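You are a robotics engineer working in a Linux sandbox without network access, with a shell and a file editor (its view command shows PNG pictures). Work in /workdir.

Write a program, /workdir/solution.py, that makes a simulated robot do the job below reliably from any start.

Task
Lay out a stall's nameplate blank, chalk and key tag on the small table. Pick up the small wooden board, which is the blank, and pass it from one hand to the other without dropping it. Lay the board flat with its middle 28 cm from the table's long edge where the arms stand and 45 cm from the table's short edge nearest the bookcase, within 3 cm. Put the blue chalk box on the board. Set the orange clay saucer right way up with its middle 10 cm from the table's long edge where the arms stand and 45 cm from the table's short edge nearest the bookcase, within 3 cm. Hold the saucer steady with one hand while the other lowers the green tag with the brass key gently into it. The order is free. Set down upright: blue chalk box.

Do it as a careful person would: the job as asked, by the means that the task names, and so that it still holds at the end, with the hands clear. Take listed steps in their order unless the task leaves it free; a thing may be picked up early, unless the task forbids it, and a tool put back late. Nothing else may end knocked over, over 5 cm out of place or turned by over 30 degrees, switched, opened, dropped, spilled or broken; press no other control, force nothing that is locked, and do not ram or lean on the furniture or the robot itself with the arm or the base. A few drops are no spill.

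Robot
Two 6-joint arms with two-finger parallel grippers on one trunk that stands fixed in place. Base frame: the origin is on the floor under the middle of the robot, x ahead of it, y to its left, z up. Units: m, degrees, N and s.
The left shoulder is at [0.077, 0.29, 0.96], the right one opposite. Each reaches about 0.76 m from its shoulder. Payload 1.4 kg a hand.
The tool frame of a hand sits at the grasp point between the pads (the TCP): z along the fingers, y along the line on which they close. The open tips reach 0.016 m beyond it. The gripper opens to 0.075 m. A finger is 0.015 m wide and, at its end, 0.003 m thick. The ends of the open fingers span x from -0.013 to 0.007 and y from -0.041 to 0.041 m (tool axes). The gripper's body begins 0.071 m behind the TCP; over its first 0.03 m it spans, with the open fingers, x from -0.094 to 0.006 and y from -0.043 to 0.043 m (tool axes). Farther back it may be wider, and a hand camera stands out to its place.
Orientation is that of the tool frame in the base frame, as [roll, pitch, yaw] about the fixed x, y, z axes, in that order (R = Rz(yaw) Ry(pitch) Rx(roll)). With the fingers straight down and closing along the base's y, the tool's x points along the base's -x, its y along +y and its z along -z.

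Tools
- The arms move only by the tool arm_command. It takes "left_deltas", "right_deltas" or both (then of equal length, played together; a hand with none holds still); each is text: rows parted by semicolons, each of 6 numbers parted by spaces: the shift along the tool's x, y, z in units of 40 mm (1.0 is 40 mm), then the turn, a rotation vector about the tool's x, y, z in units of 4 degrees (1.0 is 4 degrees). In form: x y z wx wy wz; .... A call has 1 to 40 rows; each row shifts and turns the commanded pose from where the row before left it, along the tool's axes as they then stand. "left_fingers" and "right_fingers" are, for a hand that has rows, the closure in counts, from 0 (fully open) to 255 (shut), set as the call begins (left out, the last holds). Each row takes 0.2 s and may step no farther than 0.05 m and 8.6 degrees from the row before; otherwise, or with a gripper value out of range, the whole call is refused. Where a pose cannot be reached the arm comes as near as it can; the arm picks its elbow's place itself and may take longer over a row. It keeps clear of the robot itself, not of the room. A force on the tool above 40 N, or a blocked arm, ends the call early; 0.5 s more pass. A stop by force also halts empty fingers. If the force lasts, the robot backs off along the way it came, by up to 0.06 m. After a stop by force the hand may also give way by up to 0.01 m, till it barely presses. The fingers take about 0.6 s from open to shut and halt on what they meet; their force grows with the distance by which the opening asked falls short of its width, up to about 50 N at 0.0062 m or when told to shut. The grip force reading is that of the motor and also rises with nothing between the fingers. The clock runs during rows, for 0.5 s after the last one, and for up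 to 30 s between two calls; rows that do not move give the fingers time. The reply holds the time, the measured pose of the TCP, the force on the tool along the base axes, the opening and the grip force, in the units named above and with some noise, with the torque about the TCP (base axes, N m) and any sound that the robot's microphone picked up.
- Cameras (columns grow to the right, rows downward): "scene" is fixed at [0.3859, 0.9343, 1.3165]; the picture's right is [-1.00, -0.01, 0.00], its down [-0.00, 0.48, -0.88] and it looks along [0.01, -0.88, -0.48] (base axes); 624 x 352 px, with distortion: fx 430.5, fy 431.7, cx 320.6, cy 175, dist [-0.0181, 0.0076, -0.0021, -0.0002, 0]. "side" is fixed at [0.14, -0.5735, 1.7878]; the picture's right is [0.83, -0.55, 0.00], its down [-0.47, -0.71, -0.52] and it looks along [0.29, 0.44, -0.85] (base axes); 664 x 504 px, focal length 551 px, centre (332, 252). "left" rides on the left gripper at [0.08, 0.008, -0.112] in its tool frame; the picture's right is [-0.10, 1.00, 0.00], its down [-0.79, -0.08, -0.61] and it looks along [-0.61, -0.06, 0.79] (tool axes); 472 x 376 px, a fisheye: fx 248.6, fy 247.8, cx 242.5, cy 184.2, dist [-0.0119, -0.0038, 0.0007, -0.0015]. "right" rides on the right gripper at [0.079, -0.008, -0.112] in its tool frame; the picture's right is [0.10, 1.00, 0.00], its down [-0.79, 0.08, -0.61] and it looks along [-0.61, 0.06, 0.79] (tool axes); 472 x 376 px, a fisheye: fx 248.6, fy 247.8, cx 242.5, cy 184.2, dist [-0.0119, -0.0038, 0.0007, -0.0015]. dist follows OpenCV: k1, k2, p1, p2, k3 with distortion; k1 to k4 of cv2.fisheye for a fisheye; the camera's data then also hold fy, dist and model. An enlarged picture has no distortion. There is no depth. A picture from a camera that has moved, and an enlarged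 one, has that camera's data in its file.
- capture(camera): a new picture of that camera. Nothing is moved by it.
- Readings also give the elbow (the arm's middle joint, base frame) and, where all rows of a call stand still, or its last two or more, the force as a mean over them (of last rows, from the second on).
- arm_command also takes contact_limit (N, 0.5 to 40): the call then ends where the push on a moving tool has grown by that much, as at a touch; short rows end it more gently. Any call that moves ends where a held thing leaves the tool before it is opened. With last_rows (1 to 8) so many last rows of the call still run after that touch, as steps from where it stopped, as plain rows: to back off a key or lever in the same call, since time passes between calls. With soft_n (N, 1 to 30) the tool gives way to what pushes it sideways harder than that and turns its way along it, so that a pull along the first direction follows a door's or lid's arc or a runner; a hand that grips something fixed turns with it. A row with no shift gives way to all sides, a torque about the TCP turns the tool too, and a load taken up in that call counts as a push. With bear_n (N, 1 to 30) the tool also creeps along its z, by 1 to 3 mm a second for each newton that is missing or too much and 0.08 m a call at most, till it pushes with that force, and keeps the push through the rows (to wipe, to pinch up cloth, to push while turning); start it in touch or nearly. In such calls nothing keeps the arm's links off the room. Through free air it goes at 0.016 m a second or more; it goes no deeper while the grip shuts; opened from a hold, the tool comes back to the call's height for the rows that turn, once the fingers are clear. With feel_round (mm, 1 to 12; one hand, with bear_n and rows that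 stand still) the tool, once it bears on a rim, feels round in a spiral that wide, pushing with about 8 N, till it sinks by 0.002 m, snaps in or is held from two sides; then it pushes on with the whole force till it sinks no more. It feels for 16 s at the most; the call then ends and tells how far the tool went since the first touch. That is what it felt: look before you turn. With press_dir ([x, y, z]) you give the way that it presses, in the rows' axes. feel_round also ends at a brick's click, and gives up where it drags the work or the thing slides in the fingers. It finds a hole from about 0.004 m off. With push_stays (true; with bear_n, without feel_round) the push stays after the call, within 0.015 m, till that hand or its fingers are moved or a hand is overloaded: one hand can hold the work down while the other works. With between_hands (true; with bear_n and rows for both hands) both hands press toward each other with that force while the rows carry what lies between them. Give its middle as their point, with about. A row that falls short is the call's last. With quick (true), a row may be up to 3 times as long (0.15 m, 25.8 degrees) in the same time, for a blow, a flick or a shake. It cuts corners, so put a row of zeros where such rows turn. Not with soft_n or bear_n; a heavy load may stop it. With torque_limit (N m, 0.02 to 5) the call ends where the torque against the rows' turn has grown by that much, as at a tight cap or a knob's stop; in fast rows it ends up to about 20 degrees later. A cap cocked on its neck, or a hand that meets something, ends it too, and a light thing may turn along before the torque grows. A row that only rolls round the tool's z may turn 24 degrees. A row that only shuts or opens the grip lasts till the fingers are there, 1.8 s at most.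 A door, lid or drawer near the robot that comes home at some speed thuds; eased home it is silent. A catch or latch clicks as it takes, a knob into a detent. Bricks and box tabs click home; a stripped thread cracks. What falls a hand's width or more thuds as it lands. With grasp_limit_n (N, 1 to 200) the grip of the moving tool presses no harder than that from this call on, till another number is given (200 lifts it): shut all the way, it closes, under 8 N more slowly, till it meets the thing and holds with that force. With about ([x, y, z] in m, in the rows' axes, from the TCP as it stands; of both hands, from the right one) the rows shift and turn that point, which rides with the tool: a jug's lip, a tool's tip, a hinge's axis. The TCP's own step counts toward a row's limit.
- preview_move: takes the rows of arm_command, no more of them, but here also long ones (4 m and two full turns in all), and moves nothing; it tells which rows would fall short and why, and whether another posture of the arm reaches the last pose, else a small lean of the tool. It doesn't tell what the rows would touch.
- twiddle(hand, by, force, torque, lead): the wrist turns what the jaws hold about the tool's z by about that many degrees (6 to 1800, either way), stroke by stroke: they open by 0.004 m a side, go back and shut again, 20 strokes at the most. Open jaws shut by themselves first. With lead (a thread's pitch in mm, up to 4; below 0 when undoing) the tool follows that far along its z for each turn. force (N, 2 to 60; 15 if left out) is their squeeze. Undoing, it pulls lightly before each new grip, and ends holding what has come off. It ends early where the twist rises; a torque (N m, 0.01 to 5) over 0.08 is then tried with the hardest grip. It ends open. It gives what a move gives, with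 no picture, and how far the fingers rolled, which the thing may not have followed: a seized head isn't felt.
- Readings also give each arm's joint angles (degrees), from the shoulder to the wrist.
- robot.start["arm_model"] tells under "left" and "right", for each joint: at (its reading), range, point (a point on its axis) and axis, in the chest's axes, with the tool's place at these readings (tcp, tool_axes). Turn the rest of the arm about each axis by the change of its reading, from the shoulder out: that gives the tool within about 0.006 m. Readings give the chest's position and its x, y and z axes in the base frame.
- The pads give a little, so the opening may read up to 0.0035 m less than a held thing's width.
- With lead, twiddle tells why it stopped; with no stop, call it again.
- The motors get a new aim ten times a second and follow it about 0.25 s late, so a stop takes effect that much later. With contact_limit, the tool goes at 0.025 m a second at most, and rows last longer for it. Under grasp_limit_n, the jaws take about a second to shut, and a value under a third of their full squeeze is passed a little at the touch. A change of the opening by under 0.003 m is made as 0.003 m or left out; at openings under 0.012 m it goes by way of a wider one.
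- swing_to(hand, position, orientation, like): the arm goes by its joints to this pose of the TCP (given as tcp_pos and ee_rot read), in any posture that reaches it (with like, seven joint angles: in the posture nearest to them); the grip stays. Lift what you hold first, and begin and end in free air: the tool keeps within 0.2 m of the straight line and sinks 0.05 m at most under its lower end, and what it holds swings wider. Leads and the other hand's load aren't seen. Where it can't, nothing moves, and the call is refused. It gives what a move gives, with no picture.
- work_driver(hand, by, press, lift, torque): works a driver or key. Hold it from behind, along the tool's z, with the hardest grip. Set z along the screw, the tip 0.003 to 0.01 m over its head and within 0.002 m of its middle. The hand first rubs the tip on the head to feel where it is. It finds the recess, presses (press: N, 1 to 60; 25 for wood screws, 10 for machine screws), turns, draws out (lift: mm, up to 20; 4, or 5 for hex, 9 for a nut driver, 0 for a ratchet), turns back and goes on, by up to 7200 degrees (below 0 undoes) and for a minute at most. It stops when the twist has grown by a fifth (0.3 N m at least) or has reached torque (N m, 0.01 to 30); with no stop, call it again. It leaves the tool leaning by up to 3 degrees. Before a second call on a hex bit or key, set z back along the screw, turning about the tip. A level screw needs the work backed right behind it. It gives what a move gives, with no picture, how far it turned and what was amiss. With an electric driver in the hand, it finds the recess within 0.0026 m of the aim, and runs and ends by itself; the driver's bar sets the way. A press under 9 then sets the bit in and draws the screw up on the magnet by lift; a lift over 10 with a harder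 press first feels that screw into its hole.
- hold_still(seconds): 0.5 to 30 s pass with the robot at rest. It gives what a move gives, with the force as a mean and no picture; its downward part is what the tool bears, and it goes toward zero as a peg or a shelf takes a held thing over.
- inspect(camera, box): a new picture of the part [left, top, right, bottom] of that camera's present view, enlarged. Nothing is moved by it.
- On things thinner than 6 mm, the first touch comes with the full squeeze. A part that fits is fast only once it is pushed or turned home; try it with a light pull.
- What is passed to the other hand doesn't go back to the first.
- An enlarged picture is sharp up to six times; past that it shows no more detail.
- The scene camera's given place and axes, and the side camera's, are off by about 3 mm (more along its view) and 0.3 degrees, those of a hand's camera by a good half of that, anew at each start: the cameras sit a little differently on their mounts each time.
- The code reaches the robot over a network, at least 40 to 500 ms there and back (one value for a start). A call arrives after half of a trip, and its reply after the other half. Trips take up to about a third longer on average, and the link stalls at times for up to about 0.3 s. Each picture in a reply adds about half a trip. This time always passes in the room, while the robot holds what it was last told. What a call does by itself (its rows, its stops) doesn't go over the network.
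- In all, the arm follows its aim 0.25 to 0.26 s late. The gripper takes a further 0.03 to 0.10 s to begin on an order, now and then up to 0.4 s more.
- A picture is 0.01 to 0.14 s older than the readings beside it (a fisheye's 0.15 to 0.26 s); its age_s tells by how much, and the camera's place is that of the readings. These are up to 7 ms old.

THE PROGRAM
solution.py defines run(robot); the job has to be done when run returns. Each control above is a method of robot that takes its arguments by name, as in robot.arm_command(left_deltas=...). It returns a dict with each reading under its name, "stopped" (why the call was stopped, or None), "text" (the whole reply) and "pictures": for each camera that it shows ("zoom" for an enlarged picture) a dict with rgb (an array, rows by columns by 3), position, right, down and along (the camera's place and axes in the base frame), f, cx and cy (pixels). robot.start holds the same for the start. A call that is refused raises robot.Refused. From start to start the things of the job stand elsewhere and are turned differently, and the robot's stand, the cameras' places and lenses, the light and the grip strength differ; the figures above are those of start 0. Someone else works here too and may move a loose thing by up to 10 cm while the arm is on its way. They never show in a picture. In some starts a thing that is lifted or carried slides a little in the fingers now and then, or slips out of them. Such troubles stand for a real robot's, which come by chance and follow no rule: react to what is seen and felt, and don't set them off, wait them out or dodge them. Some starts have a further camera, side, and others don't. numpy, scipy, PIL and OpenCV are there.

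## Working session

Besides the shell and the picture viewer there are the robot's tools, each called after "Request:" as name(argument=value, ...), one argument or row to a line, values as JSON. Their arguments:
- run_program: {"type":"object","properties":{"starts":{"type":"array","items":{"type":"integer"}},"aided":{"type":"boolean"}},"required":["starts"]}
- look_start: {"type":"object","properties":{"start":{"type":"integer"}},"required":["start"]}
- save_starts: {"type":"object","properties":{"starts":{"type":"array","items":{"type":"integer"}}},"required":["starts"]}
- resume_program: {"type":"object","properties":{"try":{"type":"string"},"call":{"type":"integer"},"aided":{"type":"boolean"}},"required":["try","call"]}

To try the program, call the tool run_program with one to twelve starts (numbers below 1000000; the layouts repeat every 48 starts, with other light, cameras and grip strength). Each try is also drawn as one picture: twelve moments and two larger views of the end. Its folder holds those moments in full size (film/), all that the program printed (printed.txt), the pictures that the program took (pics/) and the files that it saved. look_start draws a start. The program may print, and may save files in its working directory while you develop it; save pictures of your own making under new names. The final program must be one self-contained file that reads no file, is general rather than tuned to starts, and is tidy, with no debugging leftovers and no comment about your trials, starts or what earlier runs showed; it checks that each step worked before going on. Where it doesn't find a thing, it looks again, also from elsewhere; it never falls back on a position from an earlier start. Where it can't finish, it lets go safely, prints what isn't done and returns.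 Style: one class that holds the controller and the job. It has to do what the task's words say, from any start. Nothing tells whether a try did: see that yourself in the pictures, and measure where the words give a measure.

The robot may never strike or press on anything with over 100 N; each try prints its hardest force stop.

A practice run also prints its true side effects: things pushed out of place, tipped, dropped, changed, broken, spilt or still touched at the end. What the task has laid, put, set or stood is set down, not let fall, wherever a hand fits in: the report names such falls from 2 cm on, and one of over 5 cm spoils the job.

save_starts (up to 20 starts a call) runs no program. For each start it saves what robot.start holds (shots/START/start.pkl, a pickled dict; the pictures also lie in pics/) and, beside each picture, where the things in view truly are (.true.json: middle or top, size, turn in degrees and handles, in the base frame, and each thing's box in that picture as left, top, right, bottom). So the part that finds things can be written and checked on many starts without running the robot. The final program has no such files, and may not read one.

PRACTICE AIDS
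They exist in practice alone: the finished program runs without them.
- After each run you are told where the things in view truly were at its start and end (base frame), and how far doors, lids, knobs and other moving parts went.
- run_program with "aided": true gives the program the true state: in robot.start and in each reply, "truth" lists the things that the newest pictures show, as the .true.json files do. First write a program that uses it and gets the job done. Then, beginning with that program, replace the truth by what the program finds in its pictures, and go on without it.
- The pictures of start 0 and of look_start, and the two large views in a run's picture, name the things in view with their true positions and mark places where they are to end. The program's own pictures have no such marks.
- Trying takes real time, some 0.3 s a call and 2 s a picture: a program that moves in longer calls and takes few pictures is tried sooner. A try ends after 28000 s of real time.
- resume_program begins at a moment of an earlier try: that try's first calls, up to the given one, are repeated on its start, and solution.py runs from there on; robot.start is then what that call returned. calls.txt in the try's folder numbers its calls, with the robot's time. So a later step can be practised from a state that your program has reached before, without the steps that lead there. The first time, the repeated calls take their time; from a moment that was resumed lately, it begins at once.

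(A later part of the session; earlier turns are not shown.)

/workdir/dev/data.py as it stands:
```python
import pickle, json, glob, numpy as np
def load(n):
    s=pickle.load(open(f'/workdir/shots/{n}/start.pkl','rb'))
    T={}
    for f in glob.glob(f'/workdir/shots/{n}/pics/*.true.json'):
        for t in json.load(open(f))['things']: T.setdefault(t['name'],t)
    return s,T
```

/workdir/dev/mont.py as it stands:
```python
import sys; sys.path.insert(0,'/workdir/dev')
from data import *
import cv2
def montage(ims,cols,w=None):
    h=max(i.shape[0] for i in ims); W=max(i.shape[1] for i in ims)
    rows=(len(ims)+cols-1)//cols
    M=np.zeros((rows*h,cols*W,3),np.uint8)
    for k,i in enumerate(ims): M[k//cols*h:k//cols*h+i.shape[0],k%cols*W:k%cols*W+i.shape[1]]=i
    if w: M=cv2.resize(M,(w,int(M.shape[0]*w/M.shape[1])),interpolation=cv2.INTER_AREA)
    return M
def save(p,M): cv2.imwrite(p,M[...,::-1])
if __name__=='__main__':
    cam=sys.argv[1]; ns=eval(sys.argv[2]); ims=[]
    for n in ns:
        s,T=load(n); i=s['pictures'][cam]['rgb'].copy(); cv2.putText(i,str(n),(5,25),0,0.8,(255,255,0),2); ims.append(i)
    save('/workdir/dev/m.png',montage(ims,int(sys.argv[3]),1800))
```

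View /workdir/dev/m.png

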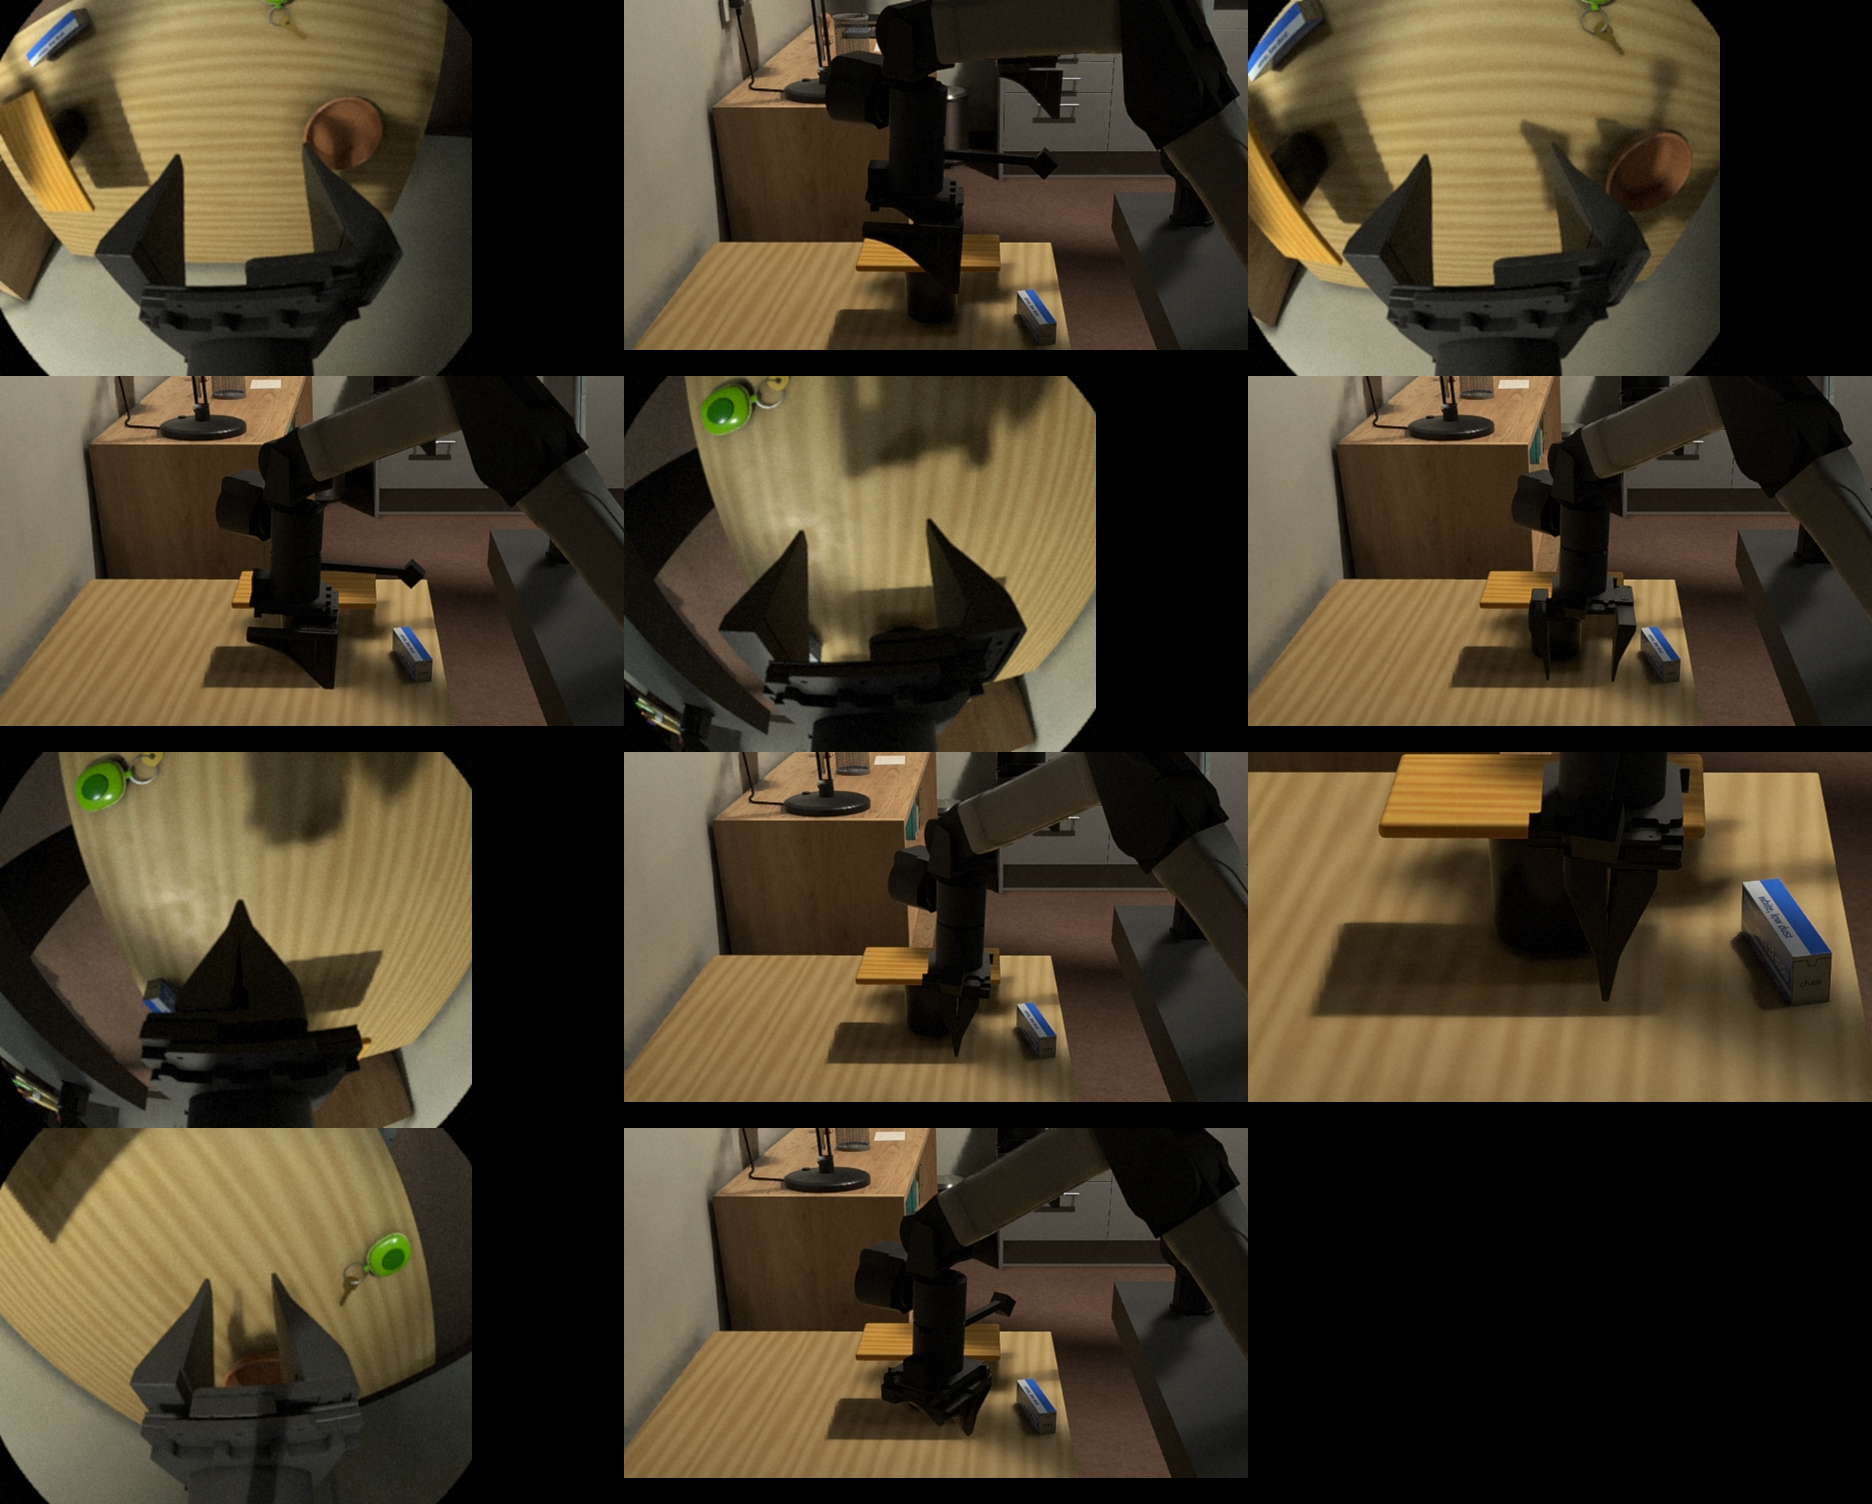

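```bash
cd /workdir; cat > dev/cam.py <<'E'
import numpy as np, cv2
from scipy.spatial.transform import Rotation as Rot
def axes(p):
    M=np.array([p['right'],p['down'],p['along']],float).T
    u,_,vt=np.linalg.svd(M); return u@vt
def proj(p,P,R=None,c=None):
    R=axes(p) if R is None else R; c=np.array(p['position']) if c is None else c
    X=(np.asarray(P,float)-c)@R
    x,y,z=X[...,0],X[...,1],X[...,2]
    m=p.get('model'); d=p.get('dist')
    if m=='fisheye':
        r=np.hypot(x,y)+1e-12; t=np.arctan2(r,z); t2=t*t
        td=t*(1+t2*(d[0]+t2*(d[1]+t2*(d[2]+t2*d[3])))); a=x/r*td; b=y/r*td
    else:
        z=np.maximum(z,1e-3); a=x/z; b=y/z
        if m=='radial':
            r2=a*a+b*b; k=1+r2*(d[0]+r2*(d[1]+r2*d[4]))
            a,b=a*k+2*d[2]*a*b+d[3]*(r2+2*a*a), b*k+d[2]*(r2+2*b*b)+2*d[3]*a*b
    return np.stack([p['f']*a+p['cx'],p.get('fy',p['f'])*b+p['cy']],-1)
def Rz(a): return Rot.from_euler('z',a,degrees=True).as_matrix()
def boxlines(c,s,yaw,R=None):
    R=Rz(yaw) if R is None else R
    s=np.array(s)/2; L=[]
    t=np.linspace(-1,1,20)
    for ax in range(3):
        for a in(-1,1):
            for b in(-1,1):
                P=np.zeros((20,3)); P[:,ax]=t; P[:,(ax+1)%3]=a; P[:,(ax+2)%3]=b
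                L.append((P*s)@R.T+c)
    return L
def circle(c,r,n=40):
    t=np.linspace(0,2*np.pi,n); return np.array(c)+r*np.c_[np.cos(t),np.sin(t),0*t]
def truthlines(T):
    L=[]
    for k,t in T.items():
        if k=='side table top': L+=boxlines(t['top'],[.9,.62,0],t['yaw'])
        elif k=='clay saucer': L+=[circle(np.array(t['centre'])+[0,0,.014],.061)]
        elif 'size' in t: L+=boxlines(t['centre'],t['size'],t['yaw'])
    return L
def draw(p,L,s=2,col=(0,255,255),im=None,gam=1,**k):
    if im is None:
        im=cv2.resize(p['rgb'],None,fx=s,fy=s,interpolation=cv2.INTER_CUBIC); im=(255*(im/255.)**gam).astype(np.uint8)
    for l in L:
        uv=proj(p,l,**k); cv2.polylines(im,[np.clip((uv*s-.5)*16,-1e6,1e6).astype(np.int32)],False,col,1,cv2.LINE_AA,4)
    return im
E
python3 -c "
import sys; sys.path.insert(0,'dev')
from mont import *; from cam import *
ims=[]
for n in (0,5,14):
    s,T=load(n)
    for c in ('left','right','side'): ims.append(draw(s['pictures'][c],truthlines(T),1.4 if c!='side' else 1))
save('dev/m.png',montage(ims,3))
"
```

```text
(no output)
```

View /workdir/dev/m.png

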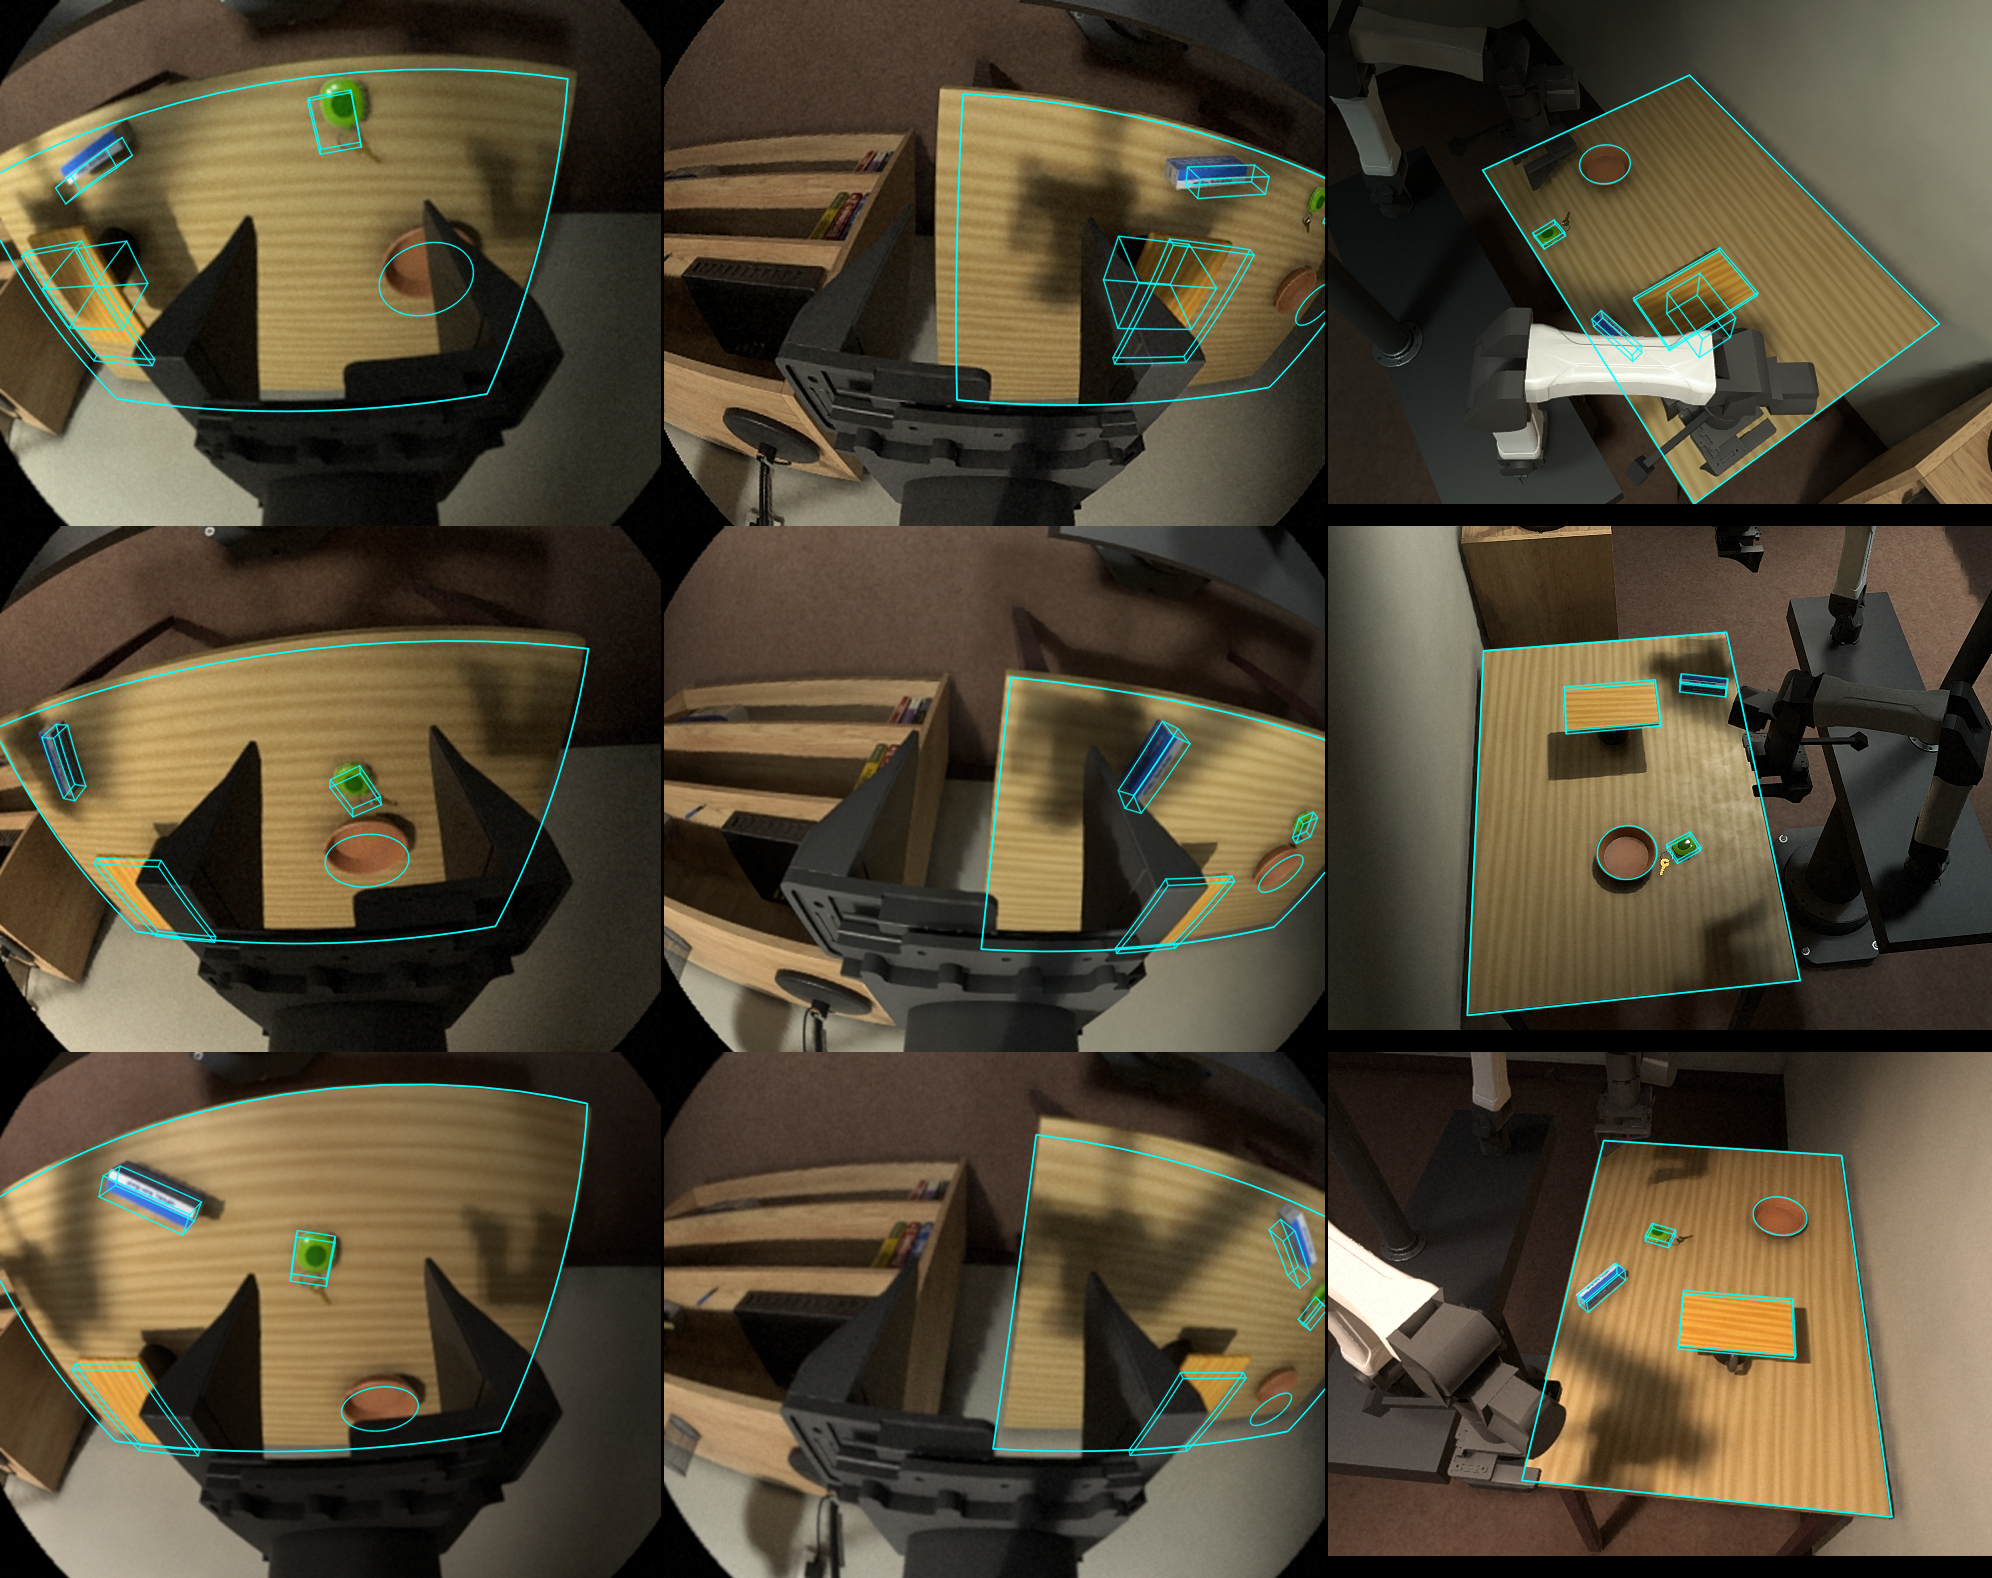

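```bash
cd /workdir; cat > dev/kin.py <<'E'
import sys; sys.path.insert(0,'/workdir/dev')
from data import *
from scipy.spatial.transform import Rotation as Rot
np.set_printoptions(precision=4,suppress=True,linewidth=200)
def zero(m,q):
    R=np.eye(3);t=np.zeros(3);P=[];A=[]
    for i in range(7):
        a=np.array(m['axis'][i]);p=np.array(m['point'][i])
        P.append(R@p+t);A.append(R@a)
        if i==2: continue
        Q=Rot.from_rotvec(a/np.linalg.norm(a)*np.radians(q[i]-m['at'][i])).as_matrix()
        t=t+R@(p-Q@p);R=R@Q
    return np.array(P),np.array(A),R@m['tcp']+t,R@np.array(m['tool_axes']).T
if __name__=='__main__':
  for n in (0,9):
    s,T=load(n)
    for h in('left','right'):
        P,A,t,R=zero(s['arm_model'][h],[0,0,0,90,0,90,0]); print(h); print(np.c_[P,A]); print(t,R.round(3).tolist())
E
python3 dev/kin.py
cat > solution.py <<'E'
import numpy as np, pickle, time
from scipy.spatial.transform import Rotation as Rot
def px(p,P):
    X=np.array([p['right'],p['down'],p['along']])@(np.array(P)-p['position']); return X[:2]/X[2]*p['f']+[p['cx'],p['cy']],p['f']/X[2]
def run(robot):
    log=[robot.start]; S=robot.start['pictures']
    T={t['name']:t for t in robot.start['truth']}
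    def zoom(c,P,r):
        uv,s=px(S[c],P); log.append(robot.inspect(camera=c,box=[int(uv[0]-r*s),int(uv[1]-r*s*.6),int(uv[0]+r*s),int(uv[1]+r*s*.6)]))
    for c in('scene','side'):
        for k,r in(('clay saucer',.08),('key ring',.08),('blue chalk box',.08),('small wooden board',.14)): zoom(c,T[k]['centre'],r)
    def go(h,p,e):
        try: r=robot.swing_to(hand=h,position=p,orientation=e)
        except robot.Refused as x: print('refused',h,p,e,x); return
        r=robot.hold_still(seconds=.5); print(h,r[h+'_tcp_pos'],r[h+'_ee_rot'],r[h+'_joint angles']); log.append(r)
        log.append(robot.capture(camera=h))
    go('left',[.45,.3,.84],[180,0,180]); zoom('scene',[.47,.3,.95],.28); zoom('scene',[.47,.3,.88],.12)
    log.append(robot.inspect(camera='left',box=[120,50,360,250]))
    go('left',[.5,.3,.84],[180,0,90]); zoom('scene',[.5,.3,.95],.28); zoom('scene',[.5,.3,.88],.12)
    log.append(robot.arm_command(left_deltas='0 0 0 0 0 0',left_fingers=255));zoom('scene',[.5,.3,.88],.12)
    pickle.dump(log,open('log.pkl','wb'))
E
```

```text
left
[[ 0.06    0.3    -0.0409  0.      0.     -1.    ]
 [ 0.0801  0.3     0.      0.0001  1.      0.    ]
 [ 0.0801  0.3     0.      0.      0.      0.    ]
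 [ 0.08    0.3     0.264   0.0001  1.     -0.    ]
 [ 0.325   0.3     0.324   0.0001  1.     -0.    ]
 [ 0.399   0.3     0.3635  0.0001  0.0001  1.    ]
 [ 0.4343  0.3     0.324  -1.      0.0001  0.    ]]
[0.5653 0.2999 0.28  ] [[-0.0, 0.0, 1.0], [-0.0, 1.0, -0.0], [-1.0, -0.0, -0.0]]
right
[[ 0.06   -0.3    -0.0409  0.      0.      1.    ]
 [ 0.08   -0.3     0.      0.0001  1.      0.    ]
 [ 0.08   -0.3     0.      0.      0.      0.    ]
 [ 0.08   -0.3     0.264   0.0001  1.      0.    ]
 [ 0.325  -0.3     0.324   0.0001  1.      0.    ]
 [ 0.399  -0.3001  0.3635 -0.      0.     -1.    ]
 [ 0.4343 -0.3001  0.324   1.0001 -0.0001  0.0001]]
[ 0.5653 -0.3001  0.2801] [[0.0, 0.0, 1.0], [-0.0, 1.0, -0.0], [-1.0, -0.0, 0.0]]
left
[[ 0.06    0.3    -0.0409  0.      0.     -1.    ]
 [ 0.08    0.3     0.      0.0001  1.      0.    ]
 [ 0.08    0.3     0.      0.      0.      0.    ]
 [ 0.08    0.3     0.264   0.0001  1.      0.    ]
 [ 0.325   0.3     0.324   0.0001  1.      0.    ]
 [ 0.399   0.2999  0.3634 -0.      0.      1.    ]
 [ 0.4343  0.2999  0.3239 -1.      0.0001  0.    ]]
[0.5654 0.3    0.28  ] [[0.0, 0.0, 1.0], [0.0, 1.0, -0.0], [-1.0, 0.0, -0.0]]
right
[[ 0.06   -0.3    -0.0409  0.      0.      1.    ]
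 [ 0.08   -0.3     0.     -0.      1.      0.    ]
 [ 0.08   -0.3     0.      0.      0.      0.    ]
 [ 0.08   -0.3     0.264  -0.      1.      0.    ]
 [ 0.325  -0.3     0.324  -0.      1.      0.    ]
 [ 0.3989 -0.3     0.3634  0.0002  0.     -1.    ]
 [ 0.4343 -0.3     0.324   1.      0.      0.0001]]
[ 0.5652 -0.3     0.28  ] [[0.0, -0.0, 1.0], [-0.0, 1.0, 0.0], [-1.0, -0.0, 0.0]]
```

Request:
run_program(
  starts=[7],
  aided=true,
)

```text
start 7: the program ran to its end; ended at 9 s after 21 calls; force stops 0; side effects: none; picture: runs/006_start7/film.png
truly, at the start (base frame, m): small wooden board middle [0.592, -0.16, 0.84], turned -180.0 degrees; side table top top [0.52, 0.0, 0.74], turned 90.0 degrees; blue chalk box middle [0.375, -0.282, 0.758], turned 9.0 degrees; clay saucer middle [0.538, 0.159, 0.754], turned -101.0 degrees; green key fob middle [0.326, 0.176, 0.748], turned 165.0 degrees; key ring middle [0.363, 0.166, 0.743], turned to 1.9 degrees (shut -100.0, open 100.0); brass key middle [0.381, 0.175, 0.742], turned to 1.1 degrees (shut -125.0, open 45.0)
truly, at the end (base frame, m): small wooden board middle [0.592, -0.16, 0.84], turned -180.0 degrees; side table top top [0.52, 0.0, 0.74], turned 90.0 degrees; blue chalk box middle [0.375, -0.282, 0.758], turned 9.0 degrees; clay saucer middle [0.538, 0.159, 0.754], turned -101.0 degrees; green key fob middle [0.326, 0.176, 0.748], turned 165.0 degrees; brass key middle [0.381, 0.175, 0.742], turned to 1.1 degrees (shut -125.0, open 45.0); key ring middle [0.363, 0.166, 0.743], turned to 1.9 degrees (shut -100.0, open 100.0)
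truly, parts that move: key ring turns from -100 (shut) to 100 (open) degrees: 1.9 at the start, 1.9 to 1.9 on the way, 1.9 at the end; brass key turns from -125 (shut) to 45 (open) degrees: 1.1 at the start, 1.1 to 1.1 on the way, 1.1 at the end
left [0.4492, 0.3022, 0.8408] [179.6, 0.0, -179.4] [-0.2, 41.0, 0.0, 80.7, 58.2, 90.4, 0.4]
left [0.4995, 0.301, 0.8423] [179.6, -0.2, 90.6] [5.7, 42.6, 0.0, 77.7, 59.4, 90.2, -83.7]
```

```bash
cd /workdir; python3 -c "
import sys; sys.path.insert(0,'dev')
from mont import *; from cam import *
L=pickle.load(open('runs/006_start7/log.pkl','rb'))
ims=[(255*(p['rgb']/255.)**.7).astype(np.uint8) for r in L[1:9] for c,p in r['pictures'].items()]
save('dev/m.png',montage(ims,3,1700))
# rectify gripper views into the tool frame
ims=[];last=None
for r in L[9:]:
    if 'left_tcp_pos' in r: last=r
    p=r['pictures'].get('zoom')
    if p is None or p['position'][1]<.8: continue
    t=np.array(last['left_tcp_pos']); R=Rot.from_euler('xyz',last['left_ee_rot'],degrees=True).as_matrix()
    k=0 if abs(R[0,0])>.7 else 1
    big=p['f']<1200; res=.0008 if big else .0004
    a=(np.arange(450)-(225 if k or big else 300))*res; z=(np.arange(450)-400)*res
    A,Z=np.meshgrid(a,z); P=t+A[...,None]*R[:,k]+Z[...,None]*R[:,2]
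    uv=proj(p,P).astype(np.float32)-.5
    im=cv2.remap(p['rgb'],uv[...,0],uv[...,1],cv2.INTER_LINEAR); im=(255*(im/255.)**.45).astype(np.uint8)
    for i,x in enumerate(a):
        if abs(x/.02-round(x/.02))<1e-6: im[::3,i]=(255,0,0) if abs(x)<1e-9 else (0,255,255)
    for i,x in enumerate(z):
        if abs(x/.02-round(x/.02))<1e-6: im[i,::3]=(255,0,0) if abs(x)<1e-9 else (0,255,255)
    ims.append(im)
save('dev/m2.png',montage(ims,3))
"
```

```text
(no output)
```

View /workdir/dev/m.png

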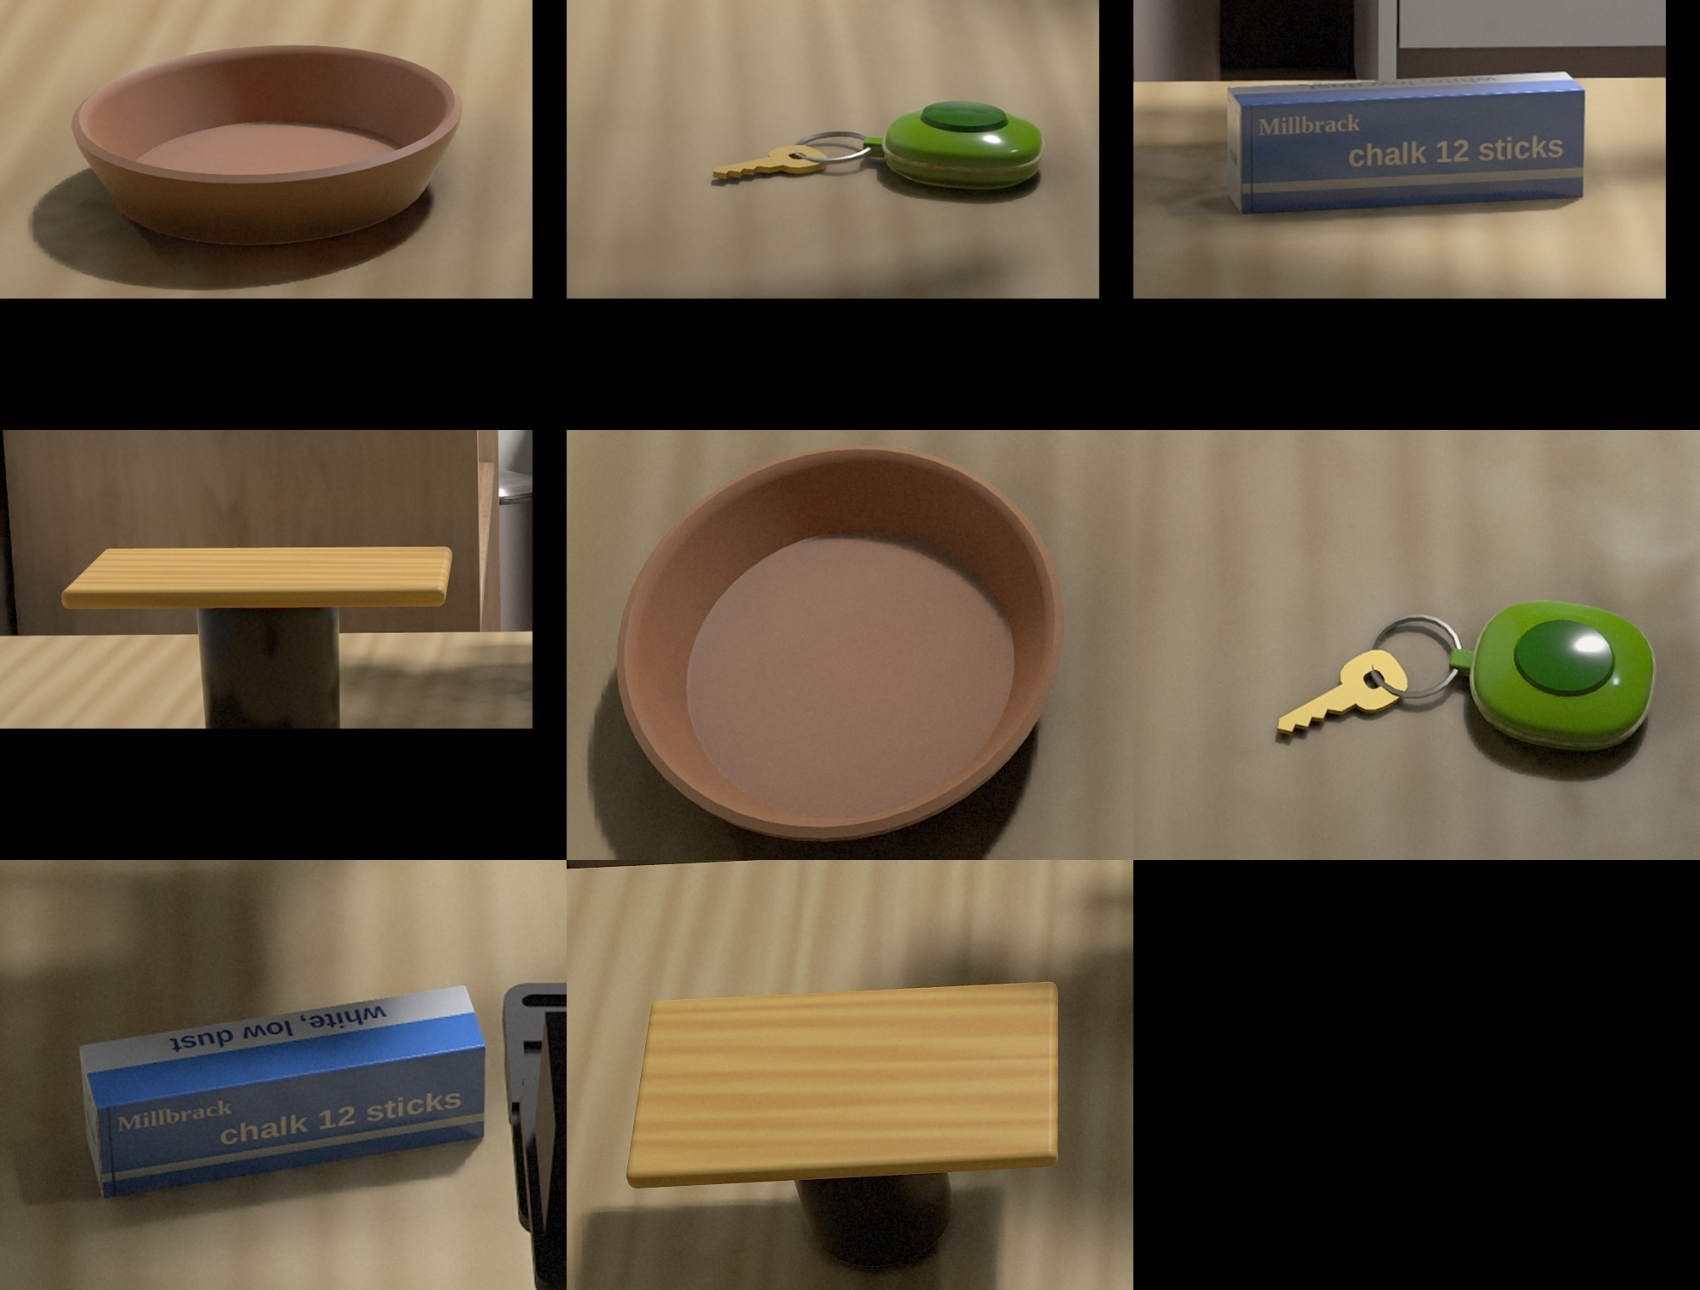

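View /workdir/dev/m2.png

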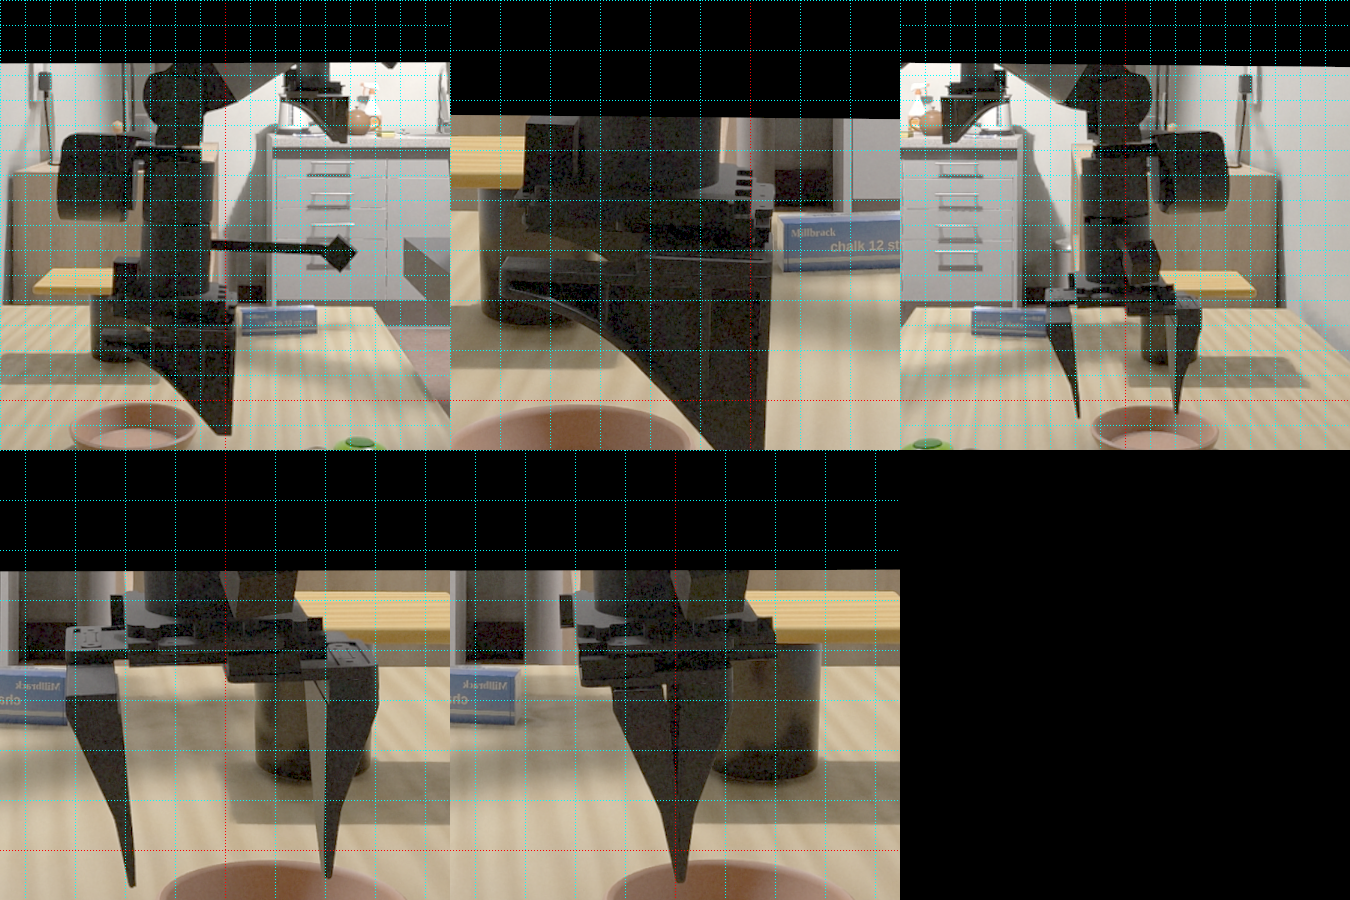

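```bash
cd /workdir; python3 -c "
import sys; sys.path.insert(0,'dev')
from mont import *; from cam import *
ims=[]
for n,c in ((8,'scene'),(15,'scene'),(7,'side'),(11,'side')):
    s,T=load(n); tb=T['side table top']; R=Rz(tb['yaw']-90); o=np.array(tb['top'])
    L=boxlines([0,0,.868],[.28,.84,.05],0)+boxlines(o+R@[.16,-1.0,-.27],[.3,.8,.94],tb['yaw']-90)+boxlines(o+[0,0,-.0125],[.62,.9,.025],tb['yaw']-90)
    ims.append(draw(s['pictures'][c],L,1.2 if c=='scene' else 1,gam=.5))
L=pickle.load(open('runs/006_start7/log.pkl','rb'))
for i,d in ((1,[0.001,0,0.003]),(5,[0,0,0])):
    c=np.array([.538,.159,.74])+d
    ims.append(draw(L[i]['pictures']['zoom'],[circle(c+[0,0,.027],.061),circle(c,.048),circle(c+[0,0,.005],.045)],1,gam=.7))
save('dev/m.png',montage(ims,2))
"
```

```text
(no output)
```

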